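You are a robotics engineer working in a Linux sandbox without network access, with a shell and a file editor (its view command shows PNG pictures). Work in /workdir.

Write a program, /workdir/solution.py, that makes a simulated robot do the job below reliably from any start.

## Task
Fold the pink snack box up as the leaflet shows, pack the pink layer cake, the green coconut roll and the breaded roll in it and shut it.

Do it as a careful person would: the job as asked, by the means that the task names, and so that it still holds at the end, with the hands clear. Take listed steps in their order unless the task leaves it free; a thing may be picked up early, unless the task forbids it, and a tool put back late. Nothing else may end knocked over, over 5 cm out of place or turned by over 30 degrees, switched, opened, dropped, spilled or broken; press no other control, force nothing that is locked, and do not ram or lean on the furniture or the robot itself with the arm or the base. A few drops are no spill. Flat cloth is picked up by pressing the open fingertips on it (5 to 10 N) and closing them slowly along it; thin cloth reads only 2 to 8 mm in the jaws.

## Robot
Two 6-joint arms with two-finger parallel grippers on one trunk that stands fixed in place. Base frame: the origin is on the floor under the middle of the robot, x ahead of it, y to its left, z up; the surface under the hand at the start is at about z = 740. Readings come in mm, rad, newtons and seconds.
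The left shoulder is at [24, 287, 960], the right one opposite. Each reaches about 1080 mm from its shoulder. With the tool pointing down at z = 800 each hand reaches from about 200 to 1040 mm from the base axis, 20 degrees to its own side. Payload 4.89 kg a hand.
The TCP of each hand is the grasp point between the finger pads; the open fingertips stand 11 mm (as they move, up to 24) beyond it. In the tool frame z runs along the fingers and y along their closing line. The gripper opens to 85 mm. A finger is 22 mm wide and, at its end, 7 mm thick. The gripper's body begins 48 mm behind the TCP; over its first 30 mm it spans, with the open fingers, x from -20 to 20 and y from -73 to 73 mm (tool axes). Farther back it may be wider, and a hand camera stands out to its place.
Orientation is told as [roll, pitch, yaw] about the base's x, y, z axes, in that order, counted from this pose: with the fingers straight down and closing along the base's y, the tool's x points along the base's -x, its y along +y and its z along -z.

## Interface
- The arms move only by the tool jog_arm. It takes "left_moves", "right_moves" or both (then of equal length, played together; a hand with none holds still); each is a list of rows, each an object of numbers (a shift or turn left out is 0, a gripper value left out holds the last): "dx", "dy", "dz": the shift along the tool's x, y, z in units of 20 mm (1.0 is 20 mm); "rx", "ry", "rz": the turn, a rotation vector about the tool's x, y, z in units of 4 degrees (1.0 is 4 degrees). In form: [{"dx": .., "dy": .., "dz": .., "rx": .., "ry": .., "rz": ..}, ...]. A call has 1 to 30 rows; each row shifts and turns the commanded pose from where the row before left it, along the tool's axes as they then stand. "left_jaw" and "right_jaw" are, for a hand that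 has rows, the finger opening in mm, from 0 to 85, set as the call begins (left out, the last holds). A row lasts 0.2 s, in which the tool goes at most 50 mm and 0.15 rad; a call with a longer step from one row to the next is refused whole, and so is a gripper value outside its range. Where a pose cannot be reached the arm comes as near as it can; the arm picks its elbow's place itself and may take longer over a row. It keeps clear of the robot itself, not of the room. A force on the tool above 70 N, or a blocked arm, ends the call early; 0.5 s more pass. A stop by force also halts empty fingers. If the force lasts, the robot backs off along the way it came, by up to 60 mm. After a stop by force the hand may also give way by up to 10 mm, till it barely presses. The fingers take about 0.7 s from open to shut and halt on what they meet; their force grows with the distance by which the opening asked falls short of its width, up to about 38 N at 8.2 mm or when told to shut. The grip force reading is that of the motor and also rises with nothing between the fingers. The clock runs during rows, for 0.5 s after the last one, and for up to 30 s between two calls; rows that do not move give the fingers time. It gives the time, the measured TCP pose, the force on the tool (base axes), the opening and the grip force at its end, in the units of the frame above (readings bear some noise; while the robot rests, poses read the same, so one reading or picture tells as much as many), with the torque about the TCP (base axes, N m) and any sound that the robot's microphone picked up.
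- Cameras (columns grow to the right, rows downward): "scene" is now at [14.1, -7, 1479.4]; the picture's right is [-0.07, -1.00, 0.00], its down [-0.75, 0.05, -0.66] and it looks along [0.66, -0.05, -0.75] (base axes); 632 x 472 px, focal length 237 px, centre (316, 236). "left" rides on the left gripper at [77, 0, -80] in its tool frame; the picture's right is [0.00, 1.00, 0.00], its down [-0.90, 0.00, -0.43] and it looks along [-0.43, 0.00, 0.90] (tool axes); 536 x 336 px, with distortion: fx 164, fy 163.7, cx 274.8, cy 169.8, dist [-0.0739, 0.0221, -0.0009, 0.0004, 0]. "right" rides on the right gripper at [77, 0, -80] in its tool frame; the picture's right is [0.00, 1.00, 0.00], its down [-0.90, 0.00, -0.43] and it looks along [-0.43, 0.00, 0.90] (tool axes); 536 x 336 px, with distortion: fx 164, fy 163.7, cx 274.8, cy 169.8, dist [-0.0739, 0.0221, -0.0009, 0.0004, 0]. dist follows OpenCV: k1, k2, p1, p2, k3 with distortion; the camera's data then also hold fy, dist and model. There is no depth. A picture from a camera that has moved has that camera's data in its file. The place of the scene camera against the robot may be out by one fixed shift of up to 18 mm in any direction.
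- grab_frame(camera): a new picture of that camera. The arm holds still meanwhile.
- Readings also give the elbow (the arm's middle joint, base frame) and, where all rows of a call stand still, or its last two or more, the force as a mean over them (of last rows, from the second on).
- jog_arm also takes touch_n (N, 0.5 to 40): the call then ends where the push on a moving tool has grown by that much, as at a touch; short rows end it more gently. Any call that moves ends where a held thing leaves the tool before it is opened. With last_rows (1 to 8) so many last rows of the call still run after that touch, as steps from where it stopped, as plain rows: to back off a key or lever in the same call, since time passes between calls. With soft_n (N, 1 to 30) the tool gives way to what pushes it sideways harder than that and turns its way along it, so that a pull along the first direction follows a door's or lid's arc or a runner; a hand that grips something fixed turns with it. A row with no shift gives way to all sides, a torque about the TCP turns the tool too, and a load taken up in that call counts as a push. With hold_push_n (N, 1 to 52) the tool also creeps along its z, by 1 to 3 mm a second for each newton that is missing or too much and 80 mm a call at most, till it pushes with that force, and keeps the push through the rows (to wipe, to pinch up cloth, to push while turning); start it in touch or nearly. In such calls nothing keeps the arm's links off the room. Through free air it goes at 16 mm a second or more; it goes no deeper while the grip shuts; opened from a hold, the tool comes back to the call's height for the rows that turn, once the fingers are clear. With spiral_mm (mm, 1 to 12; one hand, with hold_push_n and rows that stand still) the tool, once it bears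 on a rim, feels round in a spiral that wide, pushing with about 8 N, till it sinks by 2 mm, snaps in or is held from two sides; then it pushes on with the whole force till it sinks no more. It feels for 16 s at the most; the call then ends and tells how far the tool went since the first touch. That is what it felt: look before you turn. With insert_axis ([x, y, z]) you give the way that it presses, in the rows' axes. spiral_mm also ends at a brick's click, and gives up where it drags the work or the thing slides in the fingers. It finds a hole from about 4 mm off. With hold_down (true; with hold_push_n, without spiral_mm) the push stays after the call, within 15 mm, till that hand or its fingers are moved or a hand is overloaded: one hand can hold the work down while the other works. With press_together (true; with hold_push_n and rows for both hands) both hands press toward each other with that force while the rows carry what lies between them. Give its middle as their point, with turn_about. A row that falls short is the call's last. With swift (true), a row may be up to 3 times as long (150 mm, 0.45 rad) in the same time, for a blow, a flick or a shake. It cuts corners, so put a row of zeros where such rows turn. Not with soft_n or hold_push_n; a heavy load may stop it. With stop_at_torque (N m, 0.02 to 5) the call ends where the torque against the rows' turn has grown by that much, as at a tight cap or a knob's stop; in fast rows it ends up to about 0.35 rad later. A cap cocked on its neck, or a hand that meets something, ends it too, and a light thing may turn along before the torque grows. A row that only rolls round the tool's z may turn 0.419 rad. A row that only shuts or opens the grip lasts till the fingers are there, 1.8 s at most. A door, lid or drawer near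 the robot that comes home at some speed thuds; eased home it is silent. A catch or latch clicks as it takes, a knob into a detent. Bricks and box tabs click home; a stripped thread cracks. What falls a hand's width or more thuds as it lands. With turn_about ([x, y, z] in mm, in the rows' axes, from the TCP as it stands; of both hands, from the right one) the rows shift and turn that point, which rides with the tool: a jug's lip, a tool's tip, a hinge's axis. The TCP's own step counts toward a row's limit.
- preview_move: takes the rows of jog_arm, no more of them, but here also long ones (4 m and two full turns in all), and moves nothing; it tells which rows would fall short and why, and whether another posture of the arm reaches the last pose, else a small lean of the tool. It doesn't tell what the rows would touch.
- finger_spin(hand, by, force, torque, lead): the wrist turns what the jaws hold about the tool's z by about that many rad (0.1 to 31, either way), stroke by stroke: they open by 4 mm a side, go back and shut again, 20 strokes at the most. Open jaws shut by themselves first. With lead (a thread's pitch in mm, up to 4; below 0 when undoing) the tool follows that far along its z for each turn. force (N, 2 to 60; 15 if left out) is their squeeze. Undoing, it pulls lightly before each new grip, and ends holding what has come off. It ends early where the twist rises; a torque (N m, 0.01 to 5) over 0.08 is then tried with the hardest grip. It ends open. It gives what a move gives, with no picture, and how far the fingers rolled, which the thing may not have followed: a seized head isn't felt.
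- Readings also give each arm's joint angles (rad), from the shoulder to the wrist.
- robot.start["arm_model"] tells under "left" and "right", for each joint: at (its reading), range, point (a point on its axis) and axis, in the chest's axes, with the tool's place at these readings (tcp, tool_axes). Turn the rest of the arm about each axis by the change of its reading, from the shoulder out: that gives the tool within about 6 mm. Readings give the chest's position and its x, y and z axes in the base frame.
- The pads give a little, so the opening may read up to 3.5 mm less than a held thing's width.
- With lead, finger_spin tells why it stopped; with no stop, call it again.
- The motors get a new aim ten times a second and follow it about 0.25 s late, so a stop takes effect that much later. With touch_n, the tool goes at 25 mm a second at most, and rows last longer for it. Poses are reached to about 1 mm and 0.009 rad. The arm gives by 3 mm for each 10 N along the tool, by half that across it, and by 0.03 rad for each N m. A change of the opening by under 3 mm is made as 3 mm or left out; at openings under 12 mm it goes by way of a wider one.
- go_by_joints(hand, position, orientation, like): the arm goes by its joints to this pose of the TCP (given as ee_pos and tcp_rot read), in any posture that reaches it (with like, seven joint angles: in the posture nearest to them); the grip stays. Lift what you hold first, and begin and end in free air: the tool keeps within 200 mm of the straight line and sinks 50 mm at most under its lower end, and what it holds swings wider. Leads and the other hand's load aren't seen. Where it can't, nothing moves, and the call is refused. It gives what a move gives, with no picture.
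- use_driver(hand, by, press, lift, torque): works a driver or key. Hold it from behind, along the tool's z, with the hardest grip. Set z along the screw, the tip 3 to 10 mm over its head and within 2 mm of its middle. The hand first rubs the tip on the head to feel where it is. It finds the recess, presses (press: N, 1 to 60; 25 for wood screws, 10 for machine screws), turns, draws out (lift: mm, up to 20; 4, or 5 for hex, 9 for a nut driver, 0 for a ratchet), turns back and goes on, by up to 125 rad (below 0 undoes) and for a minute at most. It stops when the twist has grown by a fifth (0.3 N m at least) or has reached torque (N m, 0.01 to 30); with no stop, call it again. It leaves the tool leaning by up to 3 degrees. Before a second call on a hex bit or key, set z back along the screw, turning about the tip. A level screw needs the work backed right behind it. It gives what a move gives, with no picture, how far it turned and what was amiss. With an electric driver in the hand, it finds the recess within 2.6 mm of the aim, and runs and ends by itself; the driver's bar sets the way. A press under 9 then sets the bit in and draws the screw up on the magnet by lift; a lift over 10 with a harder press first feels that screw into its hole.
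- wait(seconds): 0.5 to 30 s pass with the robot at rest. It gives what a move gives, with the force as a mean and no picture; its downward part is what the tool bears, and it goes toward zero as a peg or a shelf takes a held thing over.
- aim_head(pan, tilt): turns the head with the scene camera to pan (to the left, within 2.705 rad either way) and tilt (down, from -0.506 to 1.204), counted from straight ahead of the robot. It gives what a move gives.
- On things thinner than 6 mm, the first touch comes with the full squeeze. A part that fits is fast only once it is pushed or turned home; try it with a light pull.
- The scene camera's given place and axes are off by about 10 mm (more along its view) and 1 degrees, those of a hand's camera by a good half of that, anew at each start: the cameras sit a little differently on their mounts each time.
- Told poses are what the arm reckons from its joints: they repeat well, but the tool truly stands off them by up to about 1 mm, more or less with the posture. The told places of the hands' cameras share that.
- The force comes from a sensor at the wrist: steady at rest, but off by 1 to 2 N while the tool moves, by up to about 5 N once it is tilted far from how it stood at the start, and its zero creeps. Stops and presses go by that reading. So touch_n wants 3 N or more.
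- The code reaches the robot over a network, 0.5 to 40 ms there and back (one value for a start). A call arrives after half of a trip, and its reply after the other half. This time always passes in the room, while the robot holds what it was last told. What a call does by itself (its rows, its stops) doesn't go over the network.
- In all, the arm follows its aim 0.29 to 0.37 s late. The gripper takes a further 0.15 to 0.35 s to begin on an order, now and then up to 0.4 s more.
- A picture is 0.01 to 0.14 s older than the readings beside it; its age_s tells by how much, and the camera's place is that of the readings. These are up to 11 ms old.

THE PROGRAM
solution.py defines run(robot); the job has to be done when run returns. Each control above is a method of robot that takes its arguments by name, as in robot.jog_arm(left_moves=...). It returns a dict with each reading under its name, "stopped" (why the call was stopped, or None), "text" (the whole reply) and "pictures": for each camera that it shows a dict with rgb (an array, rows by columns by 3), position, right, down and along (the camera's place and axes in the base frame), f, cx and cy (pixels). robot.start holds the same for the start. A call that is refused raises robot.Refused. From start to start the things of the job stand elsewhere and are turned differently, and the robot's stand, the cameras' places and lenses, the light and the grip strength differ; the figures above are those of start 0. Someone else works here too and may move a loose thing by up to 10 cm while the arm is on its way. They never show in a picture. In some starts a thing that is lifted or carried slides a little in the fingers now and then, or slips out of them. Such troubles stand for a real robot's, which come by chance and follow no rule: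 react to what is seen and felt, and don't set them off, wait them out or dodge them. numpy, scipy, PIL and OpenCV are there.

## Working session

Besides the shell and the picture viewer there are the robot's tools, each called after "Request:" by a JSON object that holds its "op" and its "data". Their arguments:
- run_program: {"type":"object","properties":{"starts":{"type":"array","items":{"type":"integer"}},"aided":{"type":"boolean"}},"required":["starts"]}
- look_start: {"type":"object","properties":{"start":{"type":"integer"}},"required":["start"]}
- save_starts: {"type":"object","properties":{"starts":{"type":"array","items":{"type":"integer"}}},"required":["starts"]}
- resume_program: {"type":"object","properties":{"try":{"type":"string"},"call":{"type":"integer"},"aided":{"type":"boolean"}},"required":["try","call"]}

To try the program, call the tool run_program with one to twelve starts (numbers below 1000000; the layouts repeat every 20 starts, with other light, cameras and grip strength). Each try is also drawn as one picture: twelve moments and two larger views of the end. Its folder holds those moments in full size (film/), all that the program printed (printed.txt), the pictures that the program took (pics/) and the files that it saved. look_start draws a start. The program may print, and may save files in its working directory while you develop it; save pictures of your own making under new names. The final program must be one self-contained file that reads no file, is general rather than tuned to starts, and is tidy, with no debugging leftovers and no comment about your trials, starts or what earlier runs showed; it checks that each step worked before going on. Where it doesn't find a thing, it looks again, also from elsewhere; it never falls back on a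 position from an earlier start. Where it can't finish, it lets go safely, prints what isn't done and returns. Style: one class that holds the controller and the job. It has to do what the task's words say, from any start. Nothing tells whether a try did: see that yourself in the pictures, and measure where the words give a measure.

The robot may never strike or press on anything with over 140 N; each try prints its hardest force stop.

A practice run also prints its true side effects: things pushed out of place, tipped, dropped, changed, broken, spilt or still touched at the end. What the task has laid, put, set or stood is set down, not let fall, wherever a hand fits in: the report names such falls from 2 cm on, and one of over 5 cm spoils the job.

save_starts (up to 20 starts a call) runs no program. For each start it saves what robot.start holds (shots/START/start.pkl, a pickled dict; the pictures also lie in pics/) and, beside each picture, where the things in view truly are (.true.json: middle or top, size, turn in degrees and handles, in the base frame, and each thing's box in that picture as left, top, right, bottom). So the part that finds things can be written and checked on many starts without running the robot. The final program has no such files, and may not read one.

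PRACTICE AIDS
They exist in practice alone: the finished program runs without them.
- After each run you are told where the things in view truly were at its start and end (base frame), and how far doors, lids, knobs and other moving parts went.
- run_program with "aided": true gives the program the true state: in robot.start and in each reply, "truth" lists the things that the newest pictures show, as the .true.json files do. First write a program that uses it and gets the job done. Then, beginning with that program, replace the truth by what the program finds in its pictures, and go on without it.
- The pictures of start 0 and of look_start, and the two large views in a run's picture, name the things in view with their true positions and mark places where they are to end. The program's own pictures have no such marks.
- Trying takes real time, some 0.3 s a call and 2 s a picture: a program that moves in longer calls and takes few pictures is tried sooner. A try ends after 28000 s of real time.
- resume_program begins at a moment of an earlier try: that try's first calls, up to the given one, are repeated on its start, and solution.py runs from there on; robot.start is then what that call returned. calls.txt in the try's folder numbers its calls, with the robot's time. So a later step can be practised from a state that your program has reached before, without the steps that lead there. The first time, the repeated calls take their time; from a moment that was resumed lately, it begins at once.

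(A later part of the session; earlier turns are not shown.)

View /workdir/v/a.png

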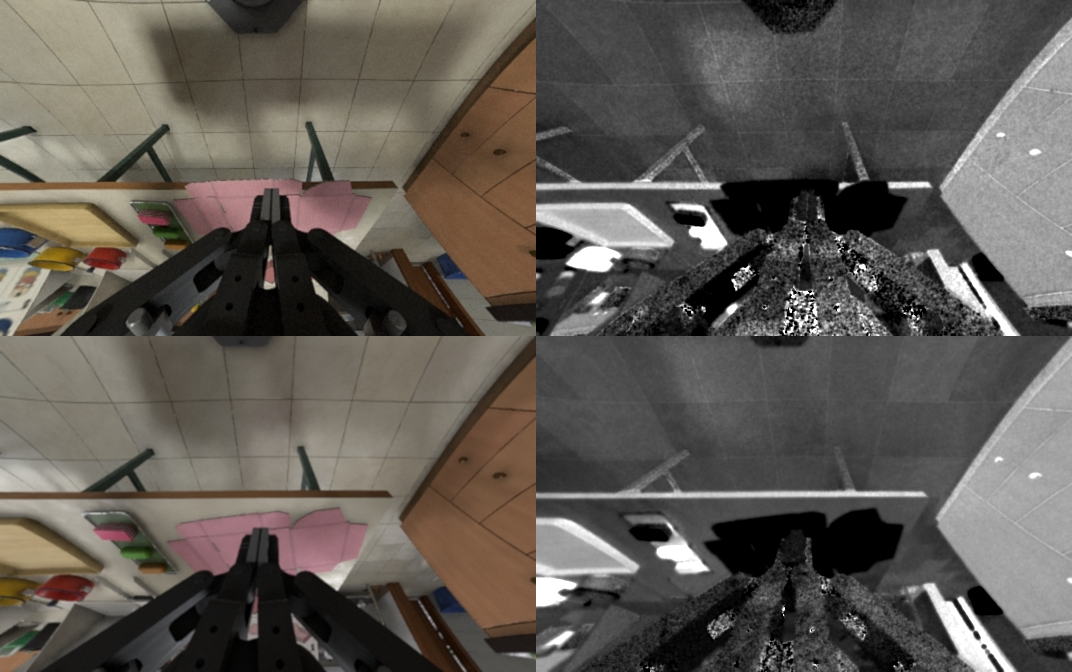

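```bash
cd /workdir && wc -l dev/core.py solution.py && sed -n 1,420p dev/core.py
```

```text
  1127 dev/core.py
  1042 solution.py
  2169 total
"""Folds the pink snack box, packs the three snacks in it and shuts it.

One hand holds the card down while the other folds it with shut fingers, far enough past square
to spring back upright. The hand cameras follow the work: a jointed model of the card is fitted
to its outline, which gives the box's place and the angles of its folds.

Lengths are in mm and angles in degrees. The work is planned in the box frame: its origin lies on
the table under the middle of the box's floor, y points to the lid and z up.
"""
from collections import namedtuple

import cv2
import numpy as np
from scipy.optimize import least_squares
from scipy.spatial.transform import Rotation

ATTEMPTS = 5  # at each step
TABLE_Z = 740.0
UP = np.array([0.0, 0.0, 1.0])

# The card: its thickness, the places of its creases and the lengths of its panels.
CARD = 3.0
SIDE_X, WALL_Y, EAR_Y, WING_X, TAB_X = 86.6, 66.6, 63.2, 82.1, 47.0
WALL, WALL_TOP, INNER_WALL, LID, FLAP = 50.0, 6.8, 48.0, 123.2, 42.5
LID_Y, FLAP_Y, RIM_Z = WALL_Y + WALL, WALL_Y + WALL + LID, WALL + CARD
SIDES = {"far": 1, "near": -1}

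# Colours, as they look once a camera is balanced on the card.
CARD_RGB = np.array([148.0, 105.0, 109.0])
TABLE_HUE = np.array([0.36, 0.34, 0.30])
Snack = namedtuple("Snack", "name length width hue rise")  # its hue shows this far above its middle
SNACKS = (
    Snack("pink layer cake", 66, 32, (0.53, 0.20, 0.27), 8),
    Snack("green coconut roll", 72, 30, (0.31, 0.52, 0.17), 2),
    Snack("breaded roll", 70, 32, (0.51, 0.34, 0.15), 2),
)
SNACK_Z, GRIP_Z, CARRY_Z = 14.5, 8.0, 70.0  # heights of a lying snack's middle and of the fingertips

# The hands. Points of the shut fingertips in the tool frame: the middle, the corner on the
# camera's side (heel) and the corner opposite (toe).
TIP = np.array([0.0, 0.0, 24.0])
HEEL = np.array([11.0, 0.0, 24.0])
TOE = np.array([-11.0, 0.0, 24.0])
FINGER = 14.0  # the room that a finger takes up beside a snack
FINGERS_DOWN = np.diag([-1.0, 1.0, -1.0])
Pinch = namedtuple("Pinch", "x radius tilt")  # the radius is counted outward from the flap's crease
LID_PINCH = Pinch(0, -18, 0)
FLAP_PINCH = Pinch(-45, 21, 22)  # tilted, so that the wrist swings past the other hand
ARM_STIFFNESS = 2.4  # N/mm
OUTWARD = {"left": 1, "right": -1}
OTHER = {"left": "right", "right": "left"}

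# The places of the fingertips from which the hands look at the box.
Lookout = namedtuple("Lookout", "hand place lean")
FRONT = Lookout("right", (0, -70, 125), 15)
BACK = Lookout("left", (0, 185, 160), 15)
ABOVE_LID = Lookout("left", (0, 205, 235), 15)
FACING_LID = Lookout("right", (0, -25, 190), 52)

Panel = namedtuple("Panel", "parent crease out outline")
View = namedtuple("View", "place axes lens rgb hue tint pink")


class Setback(Exception):
    """A step did not go as it should."""


# ---------------------------------------------------------------------- geometry


def cos_sin(angle):
    return np.cos(np.radians(angle)), np.sin(np.radians(angle))


def rotation(vector):
    return cv2.Rodrigues(np.radians(vector))[0]


def turn(axis, angle):
    return rotation(np.eye(3)["xyz".index(axis)] * angle)


def sweep(first, last, step):
    return np.linspace(first, last, int(np.ceil(np.linalg.norm(last - first) / step)) + 1)


def across(hand, lean=0.0):
    """Fingers closing along x, the camera and the lean of the wrist to the hand's own side."""
    return turn("x", -OUTWARD[hand] * lean) @ turn("z", -90 * OUTWARD[hand]) @ FINGERS_DOWN


def along(hand, lean=0.0):
    """Fingers closing along y, the camera to the robot, the wrist leaning to the hand's own side."""
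    return turn("x", -OUTWARD[hand] * lean) @ FINGERS_DOWN


def astride(angle, x):
    """The right hand over a snack at this x in the box, leaning to keep its knuckle off the side wall."""
    return turn("y", -x / 8) @ turn("z", angle) @ across("right")


def on_lid(wall, lid, radius):
    """The place on the lid's outside at a distance from its crease, for these two fold angles."""
    crease = (0, WALL_Y, CARD / 2) + turn("x", wall) @ (0, WALL, 0)
    return crease + turn("x", wall + lid) @ (0, radius, -CARD / 2)


def pinch_pose(pinch, wall, lid, flap=0.0):
    """The left hand's pose when it reaches over the flap's edge, for these three fold angles."""
    crease = on_lid(wall, lid, LID) + turn("x", wall + lid) @ (0, 0, CARD / 2)
    slope = turn("x", wall + lid + flap)
    return crease + slope @ (pinch.x, pinch.radius, 0), slope @ turn("z", pinch.tilt) @ along("left", 90)


def finger_parts(opening):
    """The corners, in the tool frame, of blocks that enclose the fingers and their links."""
    pad = opening / 2
    finger = (pad - 2, 26), (pad + 13, 26), (pad - 2, -30), (pad + 20, -30)
    link = (pad, -20), (pad + 24, -20), (0, -70), (75, -55), (75, -70)
    return [
        np.array([(x, side * y, z) for y, z in section for x in (-depth, depth)])
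        for section, depth in ((finger, 13), (link, 20))
        for side in (-1, 1)
    ]


def lay_out_blank():
    """The panels of the flat blank, each after the one that it hangs on."""
    panels = {}

    def add(name, parent, crease, out, corners):
        corners = np.array([(x, y, 0.0) for x, y in corners])
        outline = np.vstack([sweep(a, b, 4)[:-1] for a, b in zip(corners, np.roll(corners, -1, axis=0))])
        out = np.array([*out, 0.0])
        panels[name] = Panel(parent, crease * out, out, outline)

    def add_strip(name, parent, end, crease, length, half_width, taper=0.0, tab=()):
        half = [(half_width, crease)] + [(x, crease + length + y) for x, y in ((half_width - taper, 0), *tab)]
        add(name, parent, crease, (0, end), np.multiply(half + [(-x, y) for x, y in reversed(half)], (1, end)))

    add_strip("floor", None, 1, -WALL_Y, 2 * WALL_Y, SIDE_X)
    add_strip("front wall", "floor", -1, WALL_Y, WALL, SIDE_X)
    add_strip("wall top", "front wall", -1, LID_Y, WALL_TOP, WING_X)
    tab = (TAB_X + 18, 0), (TAB_X + 16, CARD), (TAB_X - 16, CARD), (TAB_X - 18, 0)
    add_strip("inner wall", "wall top", -1, LID_Y + WALL_TOP, INNER_WALL, WING_X, tab=tab)
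    add_strip("back wall", "floor", 1, WALL_Y, WALL, SIDE_X)
    add_strip("lid", "back wall", 1, LID_Y, LID, WING_X)
    add_strip("flap", "lid", 1, FLAP_Y, FLAP, 78, taper=14)
    for name, side in SIDES.items():
        wall = [(SIDE_X, -EAR_Y), (SIDE_X + WALL, -EAR_Y), (SIDE_X + WALL, EAR_Y), (SIDE_X, EAR_Y)]
        add(name + " side", "floor", SIDE_X, (side, 0), np.multiply(wall, (side, 1)))
        for ear_name, end, tip in ((" front ear", -1, 122.7), (" back ear", 1, 120.8)):
            ear = [(88.5, EAR_Y), (134.8, EAR_Y), (134.8, tip - 21), (130.5, tip - 10), (122, tip), (88.5, tip)]
            add(name + ear_name, name + " side", EAR_Y, (0, end), np.multiply(ear, (side, end)))
        wing = [(0, 121.5), (16.5, 130.5), (31, 147.5), (FLAP, 169), (FLAP, 217), (0, 233)]
        add(name + " wing", "lid", WING_X, (side, 0), np.add(wing, (WING_X, 0)) * (side, 1))
    return panels


PANELS = lay_out_blank()


def box_outlines(spot, folds, eye):
    """The outlines of the panels' faces that are turned to the eye, in the base frame."""
    frames = {None: (np.array([*spot[:2], TABLE_Z + CARD / 2]), turn("z", spot[2]))}
    outlines = []
    for name, panel in PANELS.items():
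        origin, axes = frames[panel.parent]
        if folds[name]:
            fold = rotation(np.array([panel.out[1], -panel.out[0], 0]) * folds[name])
            origin, axes = origin + axes @ (panel.crease - fold @ panel.crease), axes @ fold
        frames[name] = origin, axes
        face = panel.outline + np.sign((eye - origin) @ axes[:, 2]) * CARD / 2 * UP
        outlines.append(origin + face @ axes.T)
    return outlines


# ---------------------------------------------------------------------- pictures


def make_view(picture, balance):
    """A picture with its maps; "pink" is 1 on the card, -1 off it and 0 in the dark and on the rolls."""
    rgb = cv2.GaussianBlur((picture["rgb"] * balance).astype(np.float32), (0, 0), 0.7)
    brightness = rgb.sum(axis=2) + 1
    hue, tint = rgb / brightness[..., None], rgb @ np.float32([1.0, -2.5, 1.5])
    telling = np.clip((brightness - 110) / 50, 0, 1) * np.clip((hue[..., 2] - 0.2) / 0.04, 0, 1)
    pink = np.clip((tint / brightness - 0.045) / 0.04, -1, 1) * telling
    axes = np.column_stack([picture["right"], picture["down"], picture["along"]])
    return View(np.array(picture["position"], float), axes, picture, rgb, hue, tint, pink)


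def remounted(view, mount):
    """The view with its camera shifted and turned on its mount."""
    return view._replace(place=view.place + view.axes @ mount[:3], axes=view.axes @ rotation(mount[3:]))


def to_pixels(view, points):
    local = (points - view.place) @ view.axes
    depth = np.maximum(local[..., 2], 1.0)
    x, y = np.clip(local[..., 0] / depth, -4, 4), np.clip(local[..., 1] / depth, -4, 4)
    k1, k2, p1, p2, k3 = view.lens["dist"]
    r2 = np.minimum(x * x + y * y, 5.0)
    gain = 1 + r2 * (k1 + r2 * (k2 + r2 * k3))
    column = view.lens["f"] * (x * gain + 2 * p1 * x * y + p2 * (r2 + 2 * x * x)) + view.lens["cx"]
    row = view.lens["fy"] * (y * gain + 2 * p2 * x * y + p1 * (r2 + 2 * y * y)) + view.lens["cy"]
    return np.stack([column, row], axis=-1)


def sample(image, pixels):
    return cv2.remap(image, pixels.astype(np.float32), None, cv2.INTER_LINEAR)


def fill(shape, polygons):
    mask = np.zeros(shape, np.uint8)
    for polygon in polygons:
        cv2.fillPoly(mask, [np.round(polygon * 16).astype(np.int32)], 1, shift=4)
    return mask.astype(np.float32)


def stencil_mean(chart, outlines, angle, pitch):
    """For each cell of a chart, the chart's mean inside the outlines when they are turned and laid there."""
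    polygons = [outline[:, :2] @ turn("z", angle)[:2, :2].T / pitch for outline in outlines]
    half = int(np.abs(np.vstack(polygons)).max()) + 2
    stencil = fill((2 * half + 1, 2 * half + 1), [polygon + half for polygon in polygons])
    return cv2.filter2D(chart, -1, stencil / stencil.sum(), borderType=cv2.BORDER_CONSTANT)


def silhouette(view, spot, folds):
    return fill(view.pink.shape, [to_pixels(view, outline) for outline in box_outlines(spot, folds, view.place)])


def overlap(view, spot, folds):
    return float((view.pink * silhouette(view, spot, folds)).sum())


def match_edges(view, spot, folds, span):
    """Seeks the card's edge within so many pixels of each point on the model's silhouette.

    Returns the numbers of the points that found one, the pixels found and the silhouette's normals.
    """
    polygons = [to_pixels(view, outline) for outline in box_outlines(spot, folds, view.place)]
    normals = []
    for polygon in polygons:
        tangent = np.roll(polygon, -1, axis=0) - np.roll(polygon, 1, axis=0)
        winding = np.sign(cv2.contourArea(polygon.astype(np.float32), oriented=True))
        normals.append(winding * tangent[:, ::-1] * (1, -1) / (np.linalg.norm(tangent, axis=1)[:, None] + 1e-9))
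    pixels, normals = np.vstack(polygons), np.vstack(normals)
    offsets = np.arange(-span - 3, span + 3.1, 0.5)
    probes = pixels[:, None] + offsets[:, None] * normals[:, None]
    tint, pink = sample(view.tint, probes), sample(view.pink, probes)
    offsets, drop = offsets[6:-6], np.maximum(tint[:, 4:-8] - tint[:, 8:-4], 0)
    edge = drop * (pink[:, :-12] > 0.4) * (pink[:, 12:] < -0.4)
    weights = drop**3 * (np.abs(offsets - offsets[edge.argmax(axis=1), None]) <= 1.5) + 1e-9
    found = pixels + normals * (weights @ offsets / weights.sum(axis=1))[:, None]
    outermost = sample(fill(view.pink.shape, polygons), (pixels + 2.5 * normals)[None])[0] < 0.2
    chosen = np.flatnonzero(outermost & (edge.max(axis=1) > 10))
    chosen = chosen[np.unique(found[chosen] // 3, axis=0, return_index=True)[1]]  # thinned where they crowd
    return chosen, found[chosen], normals[chosen]


def fit_edges(views, spot, folds, loose=(), free_mount=False):
    """Fits the box's spot, its loose folds and perhaps the camera's mount to the card's edges.

    Returns these three and the number of edge points that agree with them in the worst view.
    """
    guess = np.array([*spot, *[folds[name] for name in loose], *np.zeros(6 * free_mount)], float)
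    leeway = np.array([1.5, 1.5, 1] + [6] * len(loose) + [6, 6, 8, 1, 1, 1] * free_mount)

    def unpack(changes):
        values = guess + leeway * changes
        return values[:3], {**folds, **dict(zip(loose, values[3:]))}, values[-6:] if free_mount else np.zeros(6)

    def misfit(changes, matches):
        spot, folds, mount = unpack(changes)
        gaps = [changes]
        for view, (chosen, found, normals) in zip(views, matches):
            points = np.vstack(box_outlines(spot, folds, view.place))[chosen]
            gaps.append(((to_pixels(remounted(view, mount), points) - found) * normals).sum(axis=1))
        return np.concatenate(gaps)

    changes = np.zeros(len(guess))
    for span in (14, 8, 4, 3):
        spot, folds, mount = unpack(changes)
        matches = [match_edges(remounted(view, mount), spot, folds, span) for view in views]
        result = least_squares(misfit, changes, args=(matches,), loss="cauchy", f_scale=span / 5, ftol=1e-4)
        changes = result.x
    gaps = np.split(result.fun[len(guess) :], np.cumsum([len(chosen) for chosen, _, _ in matches[:-1]]).astype(int))
    return *unpack(changes), min(np.sum(np.abs(gap) < 1.2) for gap in gaps)


def snack_map(view, snack):
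    """How strongly each pixel shows the snack's colour."""
    way = snack.hue - TABLE_HUE
    off = view.hue - TABLE_HUE
    share = off @ way / (way @ way)
    stray = np.linalg.norm(off - share[..., None] * way, axis=2) / np.linalg.norm(way)
    return (np.clip(2 * (share - stray) - 0.7, 0, 1) * view.rgb.sum(axis=2) / 260).astype(np.float32)


class BoxPacker:
    def __init__(self, robot):
        self.robot = robot
        self.state = robot.start
        self.aims = {}  # commanded poses of the hands that press on something
        self.tare = {hand: np.zeros(3) for hand in OUTWARD}
        self.mounts = {hand: np.zeros(6) for hand in OUTWARD}
        self.balance = {hand: np.ones(3) for hand in OUTWARD}
        self.spot = np.zeros(3)  # x, y and turn of the box in the base frame
        self.work_spot = None
        self.folds = dict.fromkeys(PANELS, 0.0)
        self.loose = ()  # the folds that are being worked on
        self.snack_places = {}  # where the snacks were last seen, in the base frame
        self.slips = dict.fromkeys(SNACKS, 0)
        self.holder = None
        self.pinching = False  # whether the lid or its flap is between the left hand's fingers
        self.clicks = 0
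        self.setbacks = 0

    @property
    def origin(self):
        return np.array([*self.spot[:2], TABLE_Z])

    @property
    def axes(self):
        return turn("z", self.spot[2])

    def to_base(self, places):
        return self.origin + np.asarray(places) @ self.axes.T

    def to_box(self, places):
        return (places - self.origin) @ self.axes

    # ------------------------------------------------------------------ moving

    def pose(self, hand, point=TIP, commanded=False):
        """Place of a tool point and orientation of the hand."""
        if commanded and hand in self.aims:
            tcp, axes = self.aims[hand]
        else:
            tcp = np.array(self.state[hand + "_ee_pos"], float)
            axes = Rotation.from_euler("xyz", self.state[hand + "_tcp_rot"]).as_matrix() @ FINGERS_DOWN
        return self.to_box(tcp + axes @ point), self.axes.T @ axes

    def force(self, hand):
        return self.axes.T @ (np.array(self.state[hand + "_force"]) - self.tare[hand])

    def zero_force(self, hand):
        self.tare[hand] = np.array(self.state[hand + "_force"], float)

    def plan_rows(self, hand, path, point, step):
        """Rows that lead the tool point along the path of places or (place, orientation) pairs."""
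        place, axes = self.pose(hand, point, commanded=True)
        rows = []
        for waypoint in path:
            goal, goal_axes = waypoint if len(waypoint) == 2 else (waypoint, axes)
            shift = np.asarray(goal, float) - place
            spin = Rotation.from_matrix(axes.T @ goal_axes).as_rotvec(degrees=True)
            count = max(1, int(np.ceil(max(np.linalg.norm(shift) / step, np.linalg.norm(spin) / 7))))
            for _ in range(count):
                turned = axes @ rotation(spin / count)
                stride = axes.T @ (shift / count + (axes - turned) @ point)
                values = [*(stride / 20), *(spin / count / 4)]
                rows.append(dict(zip(("dx", "dy", "dz", "rx", "ry", "rz"), map(float, values))))
                axes = turned
            place = place + shift
        self.aims[hand] = self.to_base(place - axes @ point), self.axes @ axes
        return rows

    def take_reply(self, reply):
        self.state = reply
        self.clicks += sum(line.count("click") for line in reply["text"].splitlines() if line.startswith("heard"))

    def jog(self, **order):
        try:
            self.take_reply(self.robot.jog_arm(**order))
            trouble = self.state["stopped"]
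        except self.robot.Refused as refusal:
            trouble = f"a move was refused: {refusal}"
        if trouble:
            self.aims.clear()
            raise Setback(trouble)

    def move(self, hand, *path, point=TIP, step=30.0, pressing=False, **options):
        """Moves one hand. A move that ends pressing keeps its commanded pose for the next one."""
        rows = self.plan_rows(hand, path, point, step)
        for first in range(0, len(rows), 30):
            self.jog(**{hand + "_moves": rows[first : first + 30]}, **options)
        if not pressing:
            del self.aims[hand]

    def shift(self, hand, by, **options):
        self.move(hand, self.pose(hand, commanded=True)[0] + by, **options)

    def wait(self, seconds):
        self.take_reply(self.robot.wait(seconds=seconds))

    def travel(self, hand, place, axes, point=TIP, jaw=0.0, height=100.0, **descent):
        """Goes up, over and down to a place; the fingers change only once they are up."""
        here, height = self.pose(hand, point)[0], max(height, place[2])
        if here[2] < height - 3:
            self.move(hand, (*here[:2], height), point=point)
        self.move(hand, ((*place[:2], height), axes), point=point, **{hand + "_jaw": float(jaw)})
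        if place[2] < height:
            self.move(hand, (place, axes), point=point, step=20, **descent)

    def stand_by(self, hand):
        self.travel(hand, (0, 290, 170) if hand == "left" else (0, -170, 130), across(hand, 12))

    def bear(self, hand, load, sideways=(0.0, 0.0, 0.0)):
        """Trims a pressing hand till it pushes down with the load and sideways as asked."""
        for _ in range(4):
            error = self.force(hand) + sideways - load * UP
            if np.linalg.norm(error) < 2.5:
                return
            self.shift(hand, np.clip(error / (1.2 * ARM_STIFFNESS), -5, 5), step=3, pressing=True)

    def press_on(self, hand, place, lean, load, point):
        """Comes down on a place with shut fingers and presses it against the table."""
        self.travel(hand, place + 4 * UP, across(hand, lean), point, touch_n=8)
        self.zero_force(hand)
```

```bash
cd /workdir && sed -n 420,800p dev/core.py
```

```text
        self.zero_force(hand)
        self.move(hand, place - 0.6 * load / ARM_STIFFNESS * UP, point=point, step=3, pressing=True)
        self.bear(hand, load)

    def ease_off(self, hand):
        self.move(hand, self.pose(hand)[0], self.pose(hand)[0] + 8 * UP, step=4)

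    def set_jaw(self, hand, opening):
        self.take_reply(self.robot.jog_arm(**{hand + "_moves": [{}], hand + "_jaw": float(opening)}))

    def unpinch(self):
        self.set_jaw("left", 30)
        place, axes = self.pose("left")
        self.move("left", (place, axes), place - 85 * axes[:, 2], step=15)
        self.pinching = False
        self.travel("left", ABOVE_LID.place, across("left", ABOVE_LID.lean))

    def let_go(self):
        """Takes both hands off the work, the one that holds it last."""
        last, self.holder = self.holder or "left", None
        for hand in (OTHER[last], last):
            if hand == "left" and self.pinching:
                self.unpinch()
            elif hand in self.aims:
                self.ease_off(hand)
            self.stand_by(hand)

    # ------------------------------------------------------------------ looking

    def look(self, hand):
        """A new view from a hand's camera, in which nothing is concluded where fingers may be."""
        picture = self.robot.grab_frame(camera=hand)["pictures"][hand]
        view = remounted(make_view(picture, self.balance[hand]), self.mounts[hand])
        hulls = []
        for owner in OUTWARD:
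            tcp, axes = self.pose(owner, np.zeros(3))
            for corners in finger_parts(self.state[owner + "_gripper_width"]):
                pixels = to_pixels(view, self.to_base(tcp + corners @ axes.T))
                hulls.append(cv2.convexHull(pixels.astype(np.float32))[:, 0])
        return view._replace(pink=view.pink * (1 - fill(view.pink.shape, hulls)))

    def chart(self, view, image, middle, span, pitch):
        """One of a view's maps redrawn on the level plane round a place, and the places of its cells."""
        steps = np.arange(-span, span + 1, pitch)
        cells = middle + np.dstack([*np.meshgrid(steps, steps), np.zeros((len(steps), len(steps)))])
        return sample(image, to_pixels(view, self.to_base(cells))), cells

    def search_box(self, view):
        """The spot where the box's shape covers the most pink, and how well it covers there."""
        eye = self.to_box(view.place)
        outlines = [self.to_box(outline) for outline in box_outlines(self.spot, self.folds, view.place)]
        shadows = [eye + (outline - eye) * eye[2] / np.maximum(eye[2] - outline[:, 2:], 80) for outline in outlines]
        chart, cells = self.chart(view, view.pink, np.zeros(3), 480, 4)
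        angles = np.arange(-60, 61, 3)
        cover = np.array([stencil_mean(chart, shadows, angle, 4) for angle in angles])
        best, row, column = np.unravel_index(cover.argmax(), cover.shape)
        return np.array([*self.to_base(cells[row, column])[:2], self.spot[2] + angles[best]]), cover.max()

    def fit_box(self, view):
        """Brings the box's spot and loose folds up to date; tells whether the view bears them out."""
        fits = []
        for spot in (self.spot, self.search_box(view)[0]):
            folds = self.folds
            fits.append(fit_edges([view], spot, folds, self.loose))
            for name in self.loose * 2:
                trials = [{**folds, name: angle} for angle in (folds[name], *range(0, 110, 6))]
                folds = max(trials, key=lambda trial: overlap(view, spot, trial))
            if folds != self.folds:
                fits.append(fit_edges([view], spot, folds, self.loose))
        merits = [overlap(view, spot, folds) + 2 * agreeing for spot, folds, _, agreeing in fits]
        merits[0] += 100  # what was expected stands unless something else is clearly better
        self.merits = merits
        spot, folds, _, agreeing = fits[np.argmax(merits)]
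        inside = view.pink[silhouette(view, spot, folds) > 0]
        if agreeing < 22 or inside.sum() < 0.8 * np.abs(inside).sum():
            return False
        self.spot, self.folds = spot, folds
        return True

    def locate(self, lookout):
        """Looks at the box from a lookout, from higher up if need be."""
        hand, place, lean = lookout
        for aside, higher in ((0, 0), (0, 0), (-60, 60), (0, 0), (40, 130), (0, 0)):
            self.travel(hand, np.add(place, (aside, 0, higher)), across(hand, lean))
            before = self.spot
            if self.fit_box(self.look(hand)) and np.abs(self.spot - before).max() < 20:
                return
        raise Setback("the box is not to be seen")

    def find_blank(self):
        for y in (100, -50, 250):
            self.spot = np.array([620.0, y, 0.0])
            self.travel("left", (0, 0, 260), along("left"))
            self.spot, cover = self.search_box(self.look("left"))
            if cover > 0.55:
                return
        raise Setback("the flat box is not to be seen")

    def calibrate(self, hand):
        """Learns a camera's colours and its seat on its mount from several views of the flat blank."""
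        self.stand_by(OTHER[hand])
        middle = np.array([0, 30 + 30 * OUTWARD[hand], 130])
        views = []
        for axes in (across(hand), along(hand, 25), turn("z", 70 * OUTWARD[hand]) @ along(hand), along(hand, -10)):
            self.travel(hand, middle, axes)
            views.append(self.look(hand))
        spot = self.search_box(views[-1])[0]
        card = np.vstack([view.rgb[silhouette(view, spot, self.folds) * view.pink > 0.5] for view in views])
        if len(card) < 10000:
            raise Setback("the flat box is not where it was")
        self.balance[hand] = self.balance[hand] * CARD_RGB / np.median(card, axis=0)
        views = [make_view(view.lens, self.balance[hand]) for view in views]
        spot, _, mount, agreeing = fit_edges(views, spot, self.folds, free_mount=True)
        if agreeing < 90:
            raise Setback("the views of the flat box do not agree")
        self.spot, self.mounts[hand] = spot, mount

    def find_table_edge(self):
        """The x of the table's brown near edge beside the box, and the edge's turn."""
        square = self.axes.T
        self.travel("left", square @ (-260, 60, 150), square @ turn("y", -15) @ along("left"))
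        view = self.look("left")
        brown = np.clip(view.hue @ np.float32([0, 1, -1]), 0, 0.15)
        steps, angles = np.arange(-320.0, 0), np.arange(-10, 11)
        cells = np.dstack(np.broadcast_arrays(steps, np.arange(-250.0, 250, 4)[:, None], 0))
        lines = [sample(brown, to_pixels(view, self.origin + cells @ turn("z", a).T)).mean(axis=0) for a in angles]
        drops = np.array(lines)[:, :-6] - np.array(lines)[:, 6:]
        best, step = np.unravel_index(drops.argmax(), drops.shape)
        if drops.max() < 0.02:
            raise Setback("the table's edge is not to be seen")
        return self.spot[0] + steps[step + 3], angles[best]

    def spot_snack(self, view, snack, near, span):
        """The snack's place and turn, if it lies within the span of a place at its own height."""
        chart, cells = self.chart(view, snack_map(view, snack), near + snack.rise * UP, span + 50, 1.5)
        body = np.array([(-1, -1), (1, -1), (1, 1), (-1, 1)]) * (snack.width / 2, snack.length / 2)
        flank = body * (0.15, 0.9) + (snack.width / 2 + 6, 0)
        angles = np.arange(-118, 61, 3)
        contrast = []
        for angle in angles:
            inside, *flanks = [stencil_mean(chart, [shape], angle, 1.5) for shape in (body, flank, -flank)]
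            contrast.append((inside - np.maximum(*flanks)) * (np.abs(cells - near).max(axis=2) <= span))
        best, row, column = np.unravel_index(np.argmax(contrast), np.shape(contrast))
        self.contrast = np.max(contrast)
        if np.max(contrast) < 0.17:
            return None
        self.snack_places[snack] = self.to_base(cells[row, column])
        return cells[row, column], angles[best]

    def find_snack(self, snack):
        """Looks down on the place where the snack was last seen, then all round."""
        around = [(0, -280), (0, -120), (0, 0), (120, -280), (-120, -280), (0, -430), (120, -100)]
        places = [self.axes.T @ (x, y, 0) for x, y in around]
        if snack in self.snack_places:
            places.insert(0, self.to_box(self.snack_places[snack]))
        for x, y, _ in places:
            self.travel("right", (x, min(y + 60, 20), 125), across("right"), jaw=50)
            found = self.spot_snack(self.look("right"), snack, (x, y, SNACK_Z), 130)
            if found:
                return found
        raise Setback(f"the {snack.name} is not to be seen")

    def survey(self):
        """Finds the things and picks a spot near the table's edge with room for the hands all round."""
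        self.find_blank()
        self.calibrate("left")
        edge, angle = self.find_table_edge()
        self.calibrate("right")
        for snack in SNACKS:
            self.find_snack(snack)
        dish = np.median([place[1] for place in self.snack_places.values()])
        self.work_spot = np.array([edge + 105, dish + 275, angle])

    # ------------------------------------------------------------------ folding

    def slide_to_work_spot(self):
        """Shifts the flat blank with a fingertip of each hand standing in two opposite notches of it."""
        for limits in ((10, 8, 4), (10, 8, 4), (12, 10, 5), (14, 12, 6)):
            self.locate(FRONT)
            if np.all(np.abs(self.work_spot - self.spot) < limits):
                return
            shift, spin = self.to_box((*self.work_spot[:2], TABLE_Z)), self.work_spot[2] - self.spot[2]
            shift[0] += np.clip(shift[0], -6, 6)  # the play in the notches
            side = 1 if spin < 8 else -1
            notches = {"left": np.array([side * 121.5, 134, 0.6]), "right": np.array([side * -91.5, -136, 0.6])}
            order = {}
            for hand, notch in notches.items():
                self.travel(hand, notch + 6 * UP, across(hand), touch_n=8)
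                self.move(hand, notch, step=2)
                self.log("notch", hand)
                turns = [(share, turn("z", share * spin)) for share in sweep(0, 1, 0.04)]
                path = [(share * shift + turned @ notch, turned @ across(hand)) for share, turned in turns]
                order[hand + "_moves"] = self.plan_rows(hand, path, TIP, 45)
            self.jog(**order, touch_n=12)
            self.log("slid", "left")
            self.let_go()
        raise Setback("the box would not slide")

    def hold_down(self, hand, y, lean, load):
        """Has one hand hold the card against the table and the other look where it then lies."""
        place = np.array([0, y, CARD])
        for _ in range(4):
            if self.holder == hand and np.linalg.norm(self.pose(hand, HEEL)[0] - place) < 8:
                self.bear(hand, load)
                return
            self.let_go()
            if any(self.folds.values()):
                self.locate(FRONT)
            else:
                self.slide_to_work_spot()
            self.press_on(hand, place, lean, load, HEEL)
            self.holder = hand
            self.locate(FRONT if hand == "left" else BACK)
        raise Setback("the box would not be held")

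    def hold_rim(self, lean, load):
        """Holds the box by the front wall's outer top edge, the fingertip reaching in over it."""
        place, point = np.array([0, -WALL_Y - CARD / 2, RIM_Z]), TOE + (9, 0, 0)
        self.let_go()
        self.locate(FRONT)
        self.press_on("right", place, lean, load, point)
        self.holder = "right"
        self.log("rim", "right", point)
        if self.has_moved(ABOVE_LID, 9) or self.force("right")[2] < load / 2:
            raise Setback("the finger is not on the box's rim")

    def has_moved(self, lookout, margin):
        """Looks at the box again, and keeps its known spot unless it is out by more than the margin."""
        spot = self.spot
        self.locate(lookout)
        moved = np.abs(self.spot - spot).max() > margin
        self.spot = self.spot if moved else spot
        return moved

    def expect(self, folds):
        """Notes the angles at which the folds now in hand should come to rest."""
        self.loose = tuple(folds)
        self.folds = {**self.folds, **folds}

    def check_fold(self, lookout, least, *names):
        """Checks that the folds add up to at least an angle."""
        self.has_moved(lookout, 4)
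        angle = sum(self.folds[name] for name in names)
        if angle < least:
            raise Setback(f"the {names[-1]} stands at {angle:.0f} degrees")

    def pry_up(self, hand, crease, out, length, axes, squeeze):
        """Gets a finger's flank under the edge of a flat panel.

        The flank presses on the edge and rises with it, which leaves the edge standing off the
        table; then it takes the edge again from lower down. Returns the tool point that touches
        and the function that gives its place for a fold angle and a distance from the crease.
        """
        point = TOE if axes[:, 0] @ out > 0 else HEEL

        def arc(angle, radius):
            c, s = cos_sin(angle)
            return crease + (radius * c + CARD / 2 * s) * out + (radius * s - CARD / 2 * c + 0.5) * UP

        clear = arc(0, length + 9) + 2 * UP
        self.travel(hand, clear + 4 * UP, axes, point)
        self.wait(0.5)
        self.zero_force(hand)
        self.bear(self.holder, self.force(self.holder)[2], 0.4 * squeeze * out)
        for level in (-3, 1.6, -3, 2):  # every other go stays above the table, whose edge may be in the way
            radius = length - squeeze / ARM_STIFFNESS
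            inward = [arc(0, distance) + level * UP for distance in (length + 5, radius)]
            self.move(hand, *inward, point=point, step=2, pressing=True)
            push = self.force(hand) @ out
            radius -= np.clip((squeeze - push) / ARM_STIFFNESS, -2, 4)
            self.move(hand, *[arc(a, radius) for a in sweep(2, 34, 2)], point=point, pressing=True)
            self.wait(1)
            self.log("pried %.0f" % push, hand, point)
            slipped = push > 4 and self.force(hand) @ out < 2.5
            self.move(hand, arc(34, length), (*clear[:2], arc(34, length)[2]), clear, point=point, step=5)
            if not slipped:
                break
            squeeze += 2
        return point, arc

    def fold_side(self, side):
        """Folds a side wall well past square, holds it there and lets it spring back."""
        name, axes, radius = side + " side", along("right"), WALL - 7.5
        panel, clear = PANELS[name], (60 * SIDES[side], -100, 110)
        self.hold_down("left", 15, 40, 32)
        self.expect({name: 89})
        self.travel("right", clear, axes)
        point, arc = self.pry_up("right", panel.crease - (0, 12, 0), panel.out, WALL, axes, 17)
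        self.move("right", *[arc(a, radius) for a in sweep(2, 153, 5)], point=point, step=4, pressing=True)
        self.wait(8)
        self.log("creased", "right", point)
        self.move("right", *[arc(a, radius) for a in sweep(153, 71, 9)], point=point)
        self.travel("right", clear, axes)
        self.check_fold(FRONT, 77, name)

    def sweep_ear(self, hand, side, angle):
        """Sweeps the ear on the hand's end of a standing side round its crease."""

        def place(a):
            c, s = cos_sin(a)
            off = CARD / 2 + 10.5 * abs(c) + 11 * abs(s)
            return SIDES[side] * (SIDE_X - 36 * s + off * c), OUTWARD[hand] * (EAR_Y + 36 * c + off * s), 12

        self.travel(hand, place(-30), across(hand))
        self.move(hand, *map(place, sweep(-15, angle, 7)), pressing=True)
        self.wait(5)
        self.log("ear", hand)
        self.move(hand, *map(place, sweep(angle, 0.58 * angle - 14, 9)))

    def fold_front_ear(self, side):
        """Folds the ear in, then pushes its side square so that the front wall can roll over both."""
        self.hold_down("left", 15, 40, 32)
        self.expect({side + " front ear": 90, side + " side": 89})
        self.sweep_ear("right", side, 156)
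        square_up = ((120, -90), (120, -50), (SIDE_X + 11, -50), (120, -50))
        self.move("right", *[(SIDES[side] * x, y, 30) for x, y in square_up], step=8)
        self.check_fold(FRONT, 40, side + " front ear")

    def lift_front_wall(self):
        """Bends the front strip up by its far edge, so that a finger can get under the wall itself."""
        self.hold_down("left", 15, 40, 32)
        self.expect({"front wall": 27, "wall top": 30})
        panel, length = PANELS["front wall"], WALL + WALL_TOP + INNER_WALL
        _, arc = self.pry_up("right", panel.crease, panel.out, length, across("right"), 14)
        rise = [arc(a, length - np.interp(a, [0, 30, 72, 88], [6.5, 8, 14, 18])) for a in sweep(1, 88, 3)]
        self.move("right", *rise, point=TOE, step=6, pressing=True)
        self.wait(3)
        self.log("lifted", "right", TOE)
        self.move("right", (0, -150, 75), point=TOE, step=8)
        self.check_fold(FRONT, 15, "front wall")

    def roll_front_wall(self):
        """Stands the front wall up and rolls its inner half over the ears, down into the box."""
        self.hold_down("left", 15, 40, 32)
        self.expect({"front wall": 90, "wall top": 90, "inner wall": 90})
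        self.clicks = 0
        self.travel("right", (0, -165, 22), across("right"), TOE)
        self.move("right", ((0, -128, 12), across("right", 22)), point=TOE, step=8)
        stand = [(0, -WALL_Y, 0) + turn("x", -angle) @ (0, -42, 0) for angle in sweep(15, 90, 7)]
        self.move("right", *stand, (stand[-1], across("right")), point=TOE, step=6, pressing=True)
        self.wait(3)
        self.log("raised", "right", TOE)

        def place(dip, radius):
            return (0, -63, 54) + turn("x", -dip) @ (0, radius, CARD / 2)

        self.move("right", *[place(dip, 42) for dip in sweep(-95, -40, 6)], point=TOE, step=5, pressing=True)
        for dip in (-20, -4):
            self.move("right", place(dip, 40), point=TOE, step=3, pressing=True)
        self.log("level", "right", TOE)
        for dip, radius in ((-3, 42), (5, 41), (15, 41), (30, 43), (50, 48), (62, 50)):
            self.move("right", place(dip, radius), point=HEEL, step=2, pressing=True)
            self.log("dip%d" % dip, "right", HEEL)
        self.tuck_tabs(0)
        self.check_fold(FRONT, 78, "front wall")

    def tuck_tabs(self, x):
        """Pushes the inner wall's foot up to the slots and presses the wall down into them."""
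        self.bear("left", 40, (0, 8, 0))
        for y, z in ((-46, 8), (-54, 8), (-60, 11), (-65, 19), (-65, 5)):
            self.move("right", (x, y, z), point=HEEL, step=2, pressing=True)
            self.log("in", "right", HEEL)
        self.move("right", (x, -56, 10), (x, -45, 16), point=HEEL, step=3)
        self.bear("left", 32)
        self.press_on("right", np.array([x, -63, RIM_Z]), 0, 42, TIP)
        self.wait(1)
        self.log("seated", "right")
        self.ease_off("right")

    def lock_front_wall(self):
        """Goes over the tabs again unless both have been heard to click."""
        for x in (0, TAB_X, -TAB_X):
            if self.clicks < 2:
                self.hold_down("left", 15, 40, 32)
                self.travel("right", (x, -32, 8), across("right"), HEEL, touch_n=10)
                self.tuck_tabs(x)
        if self.clicks < 2:
            raise Setback("the tabs did not click home")
        self.folds.update({name: 90 for name in PANELS if self.folds[name]})
        self.loose = ()
```

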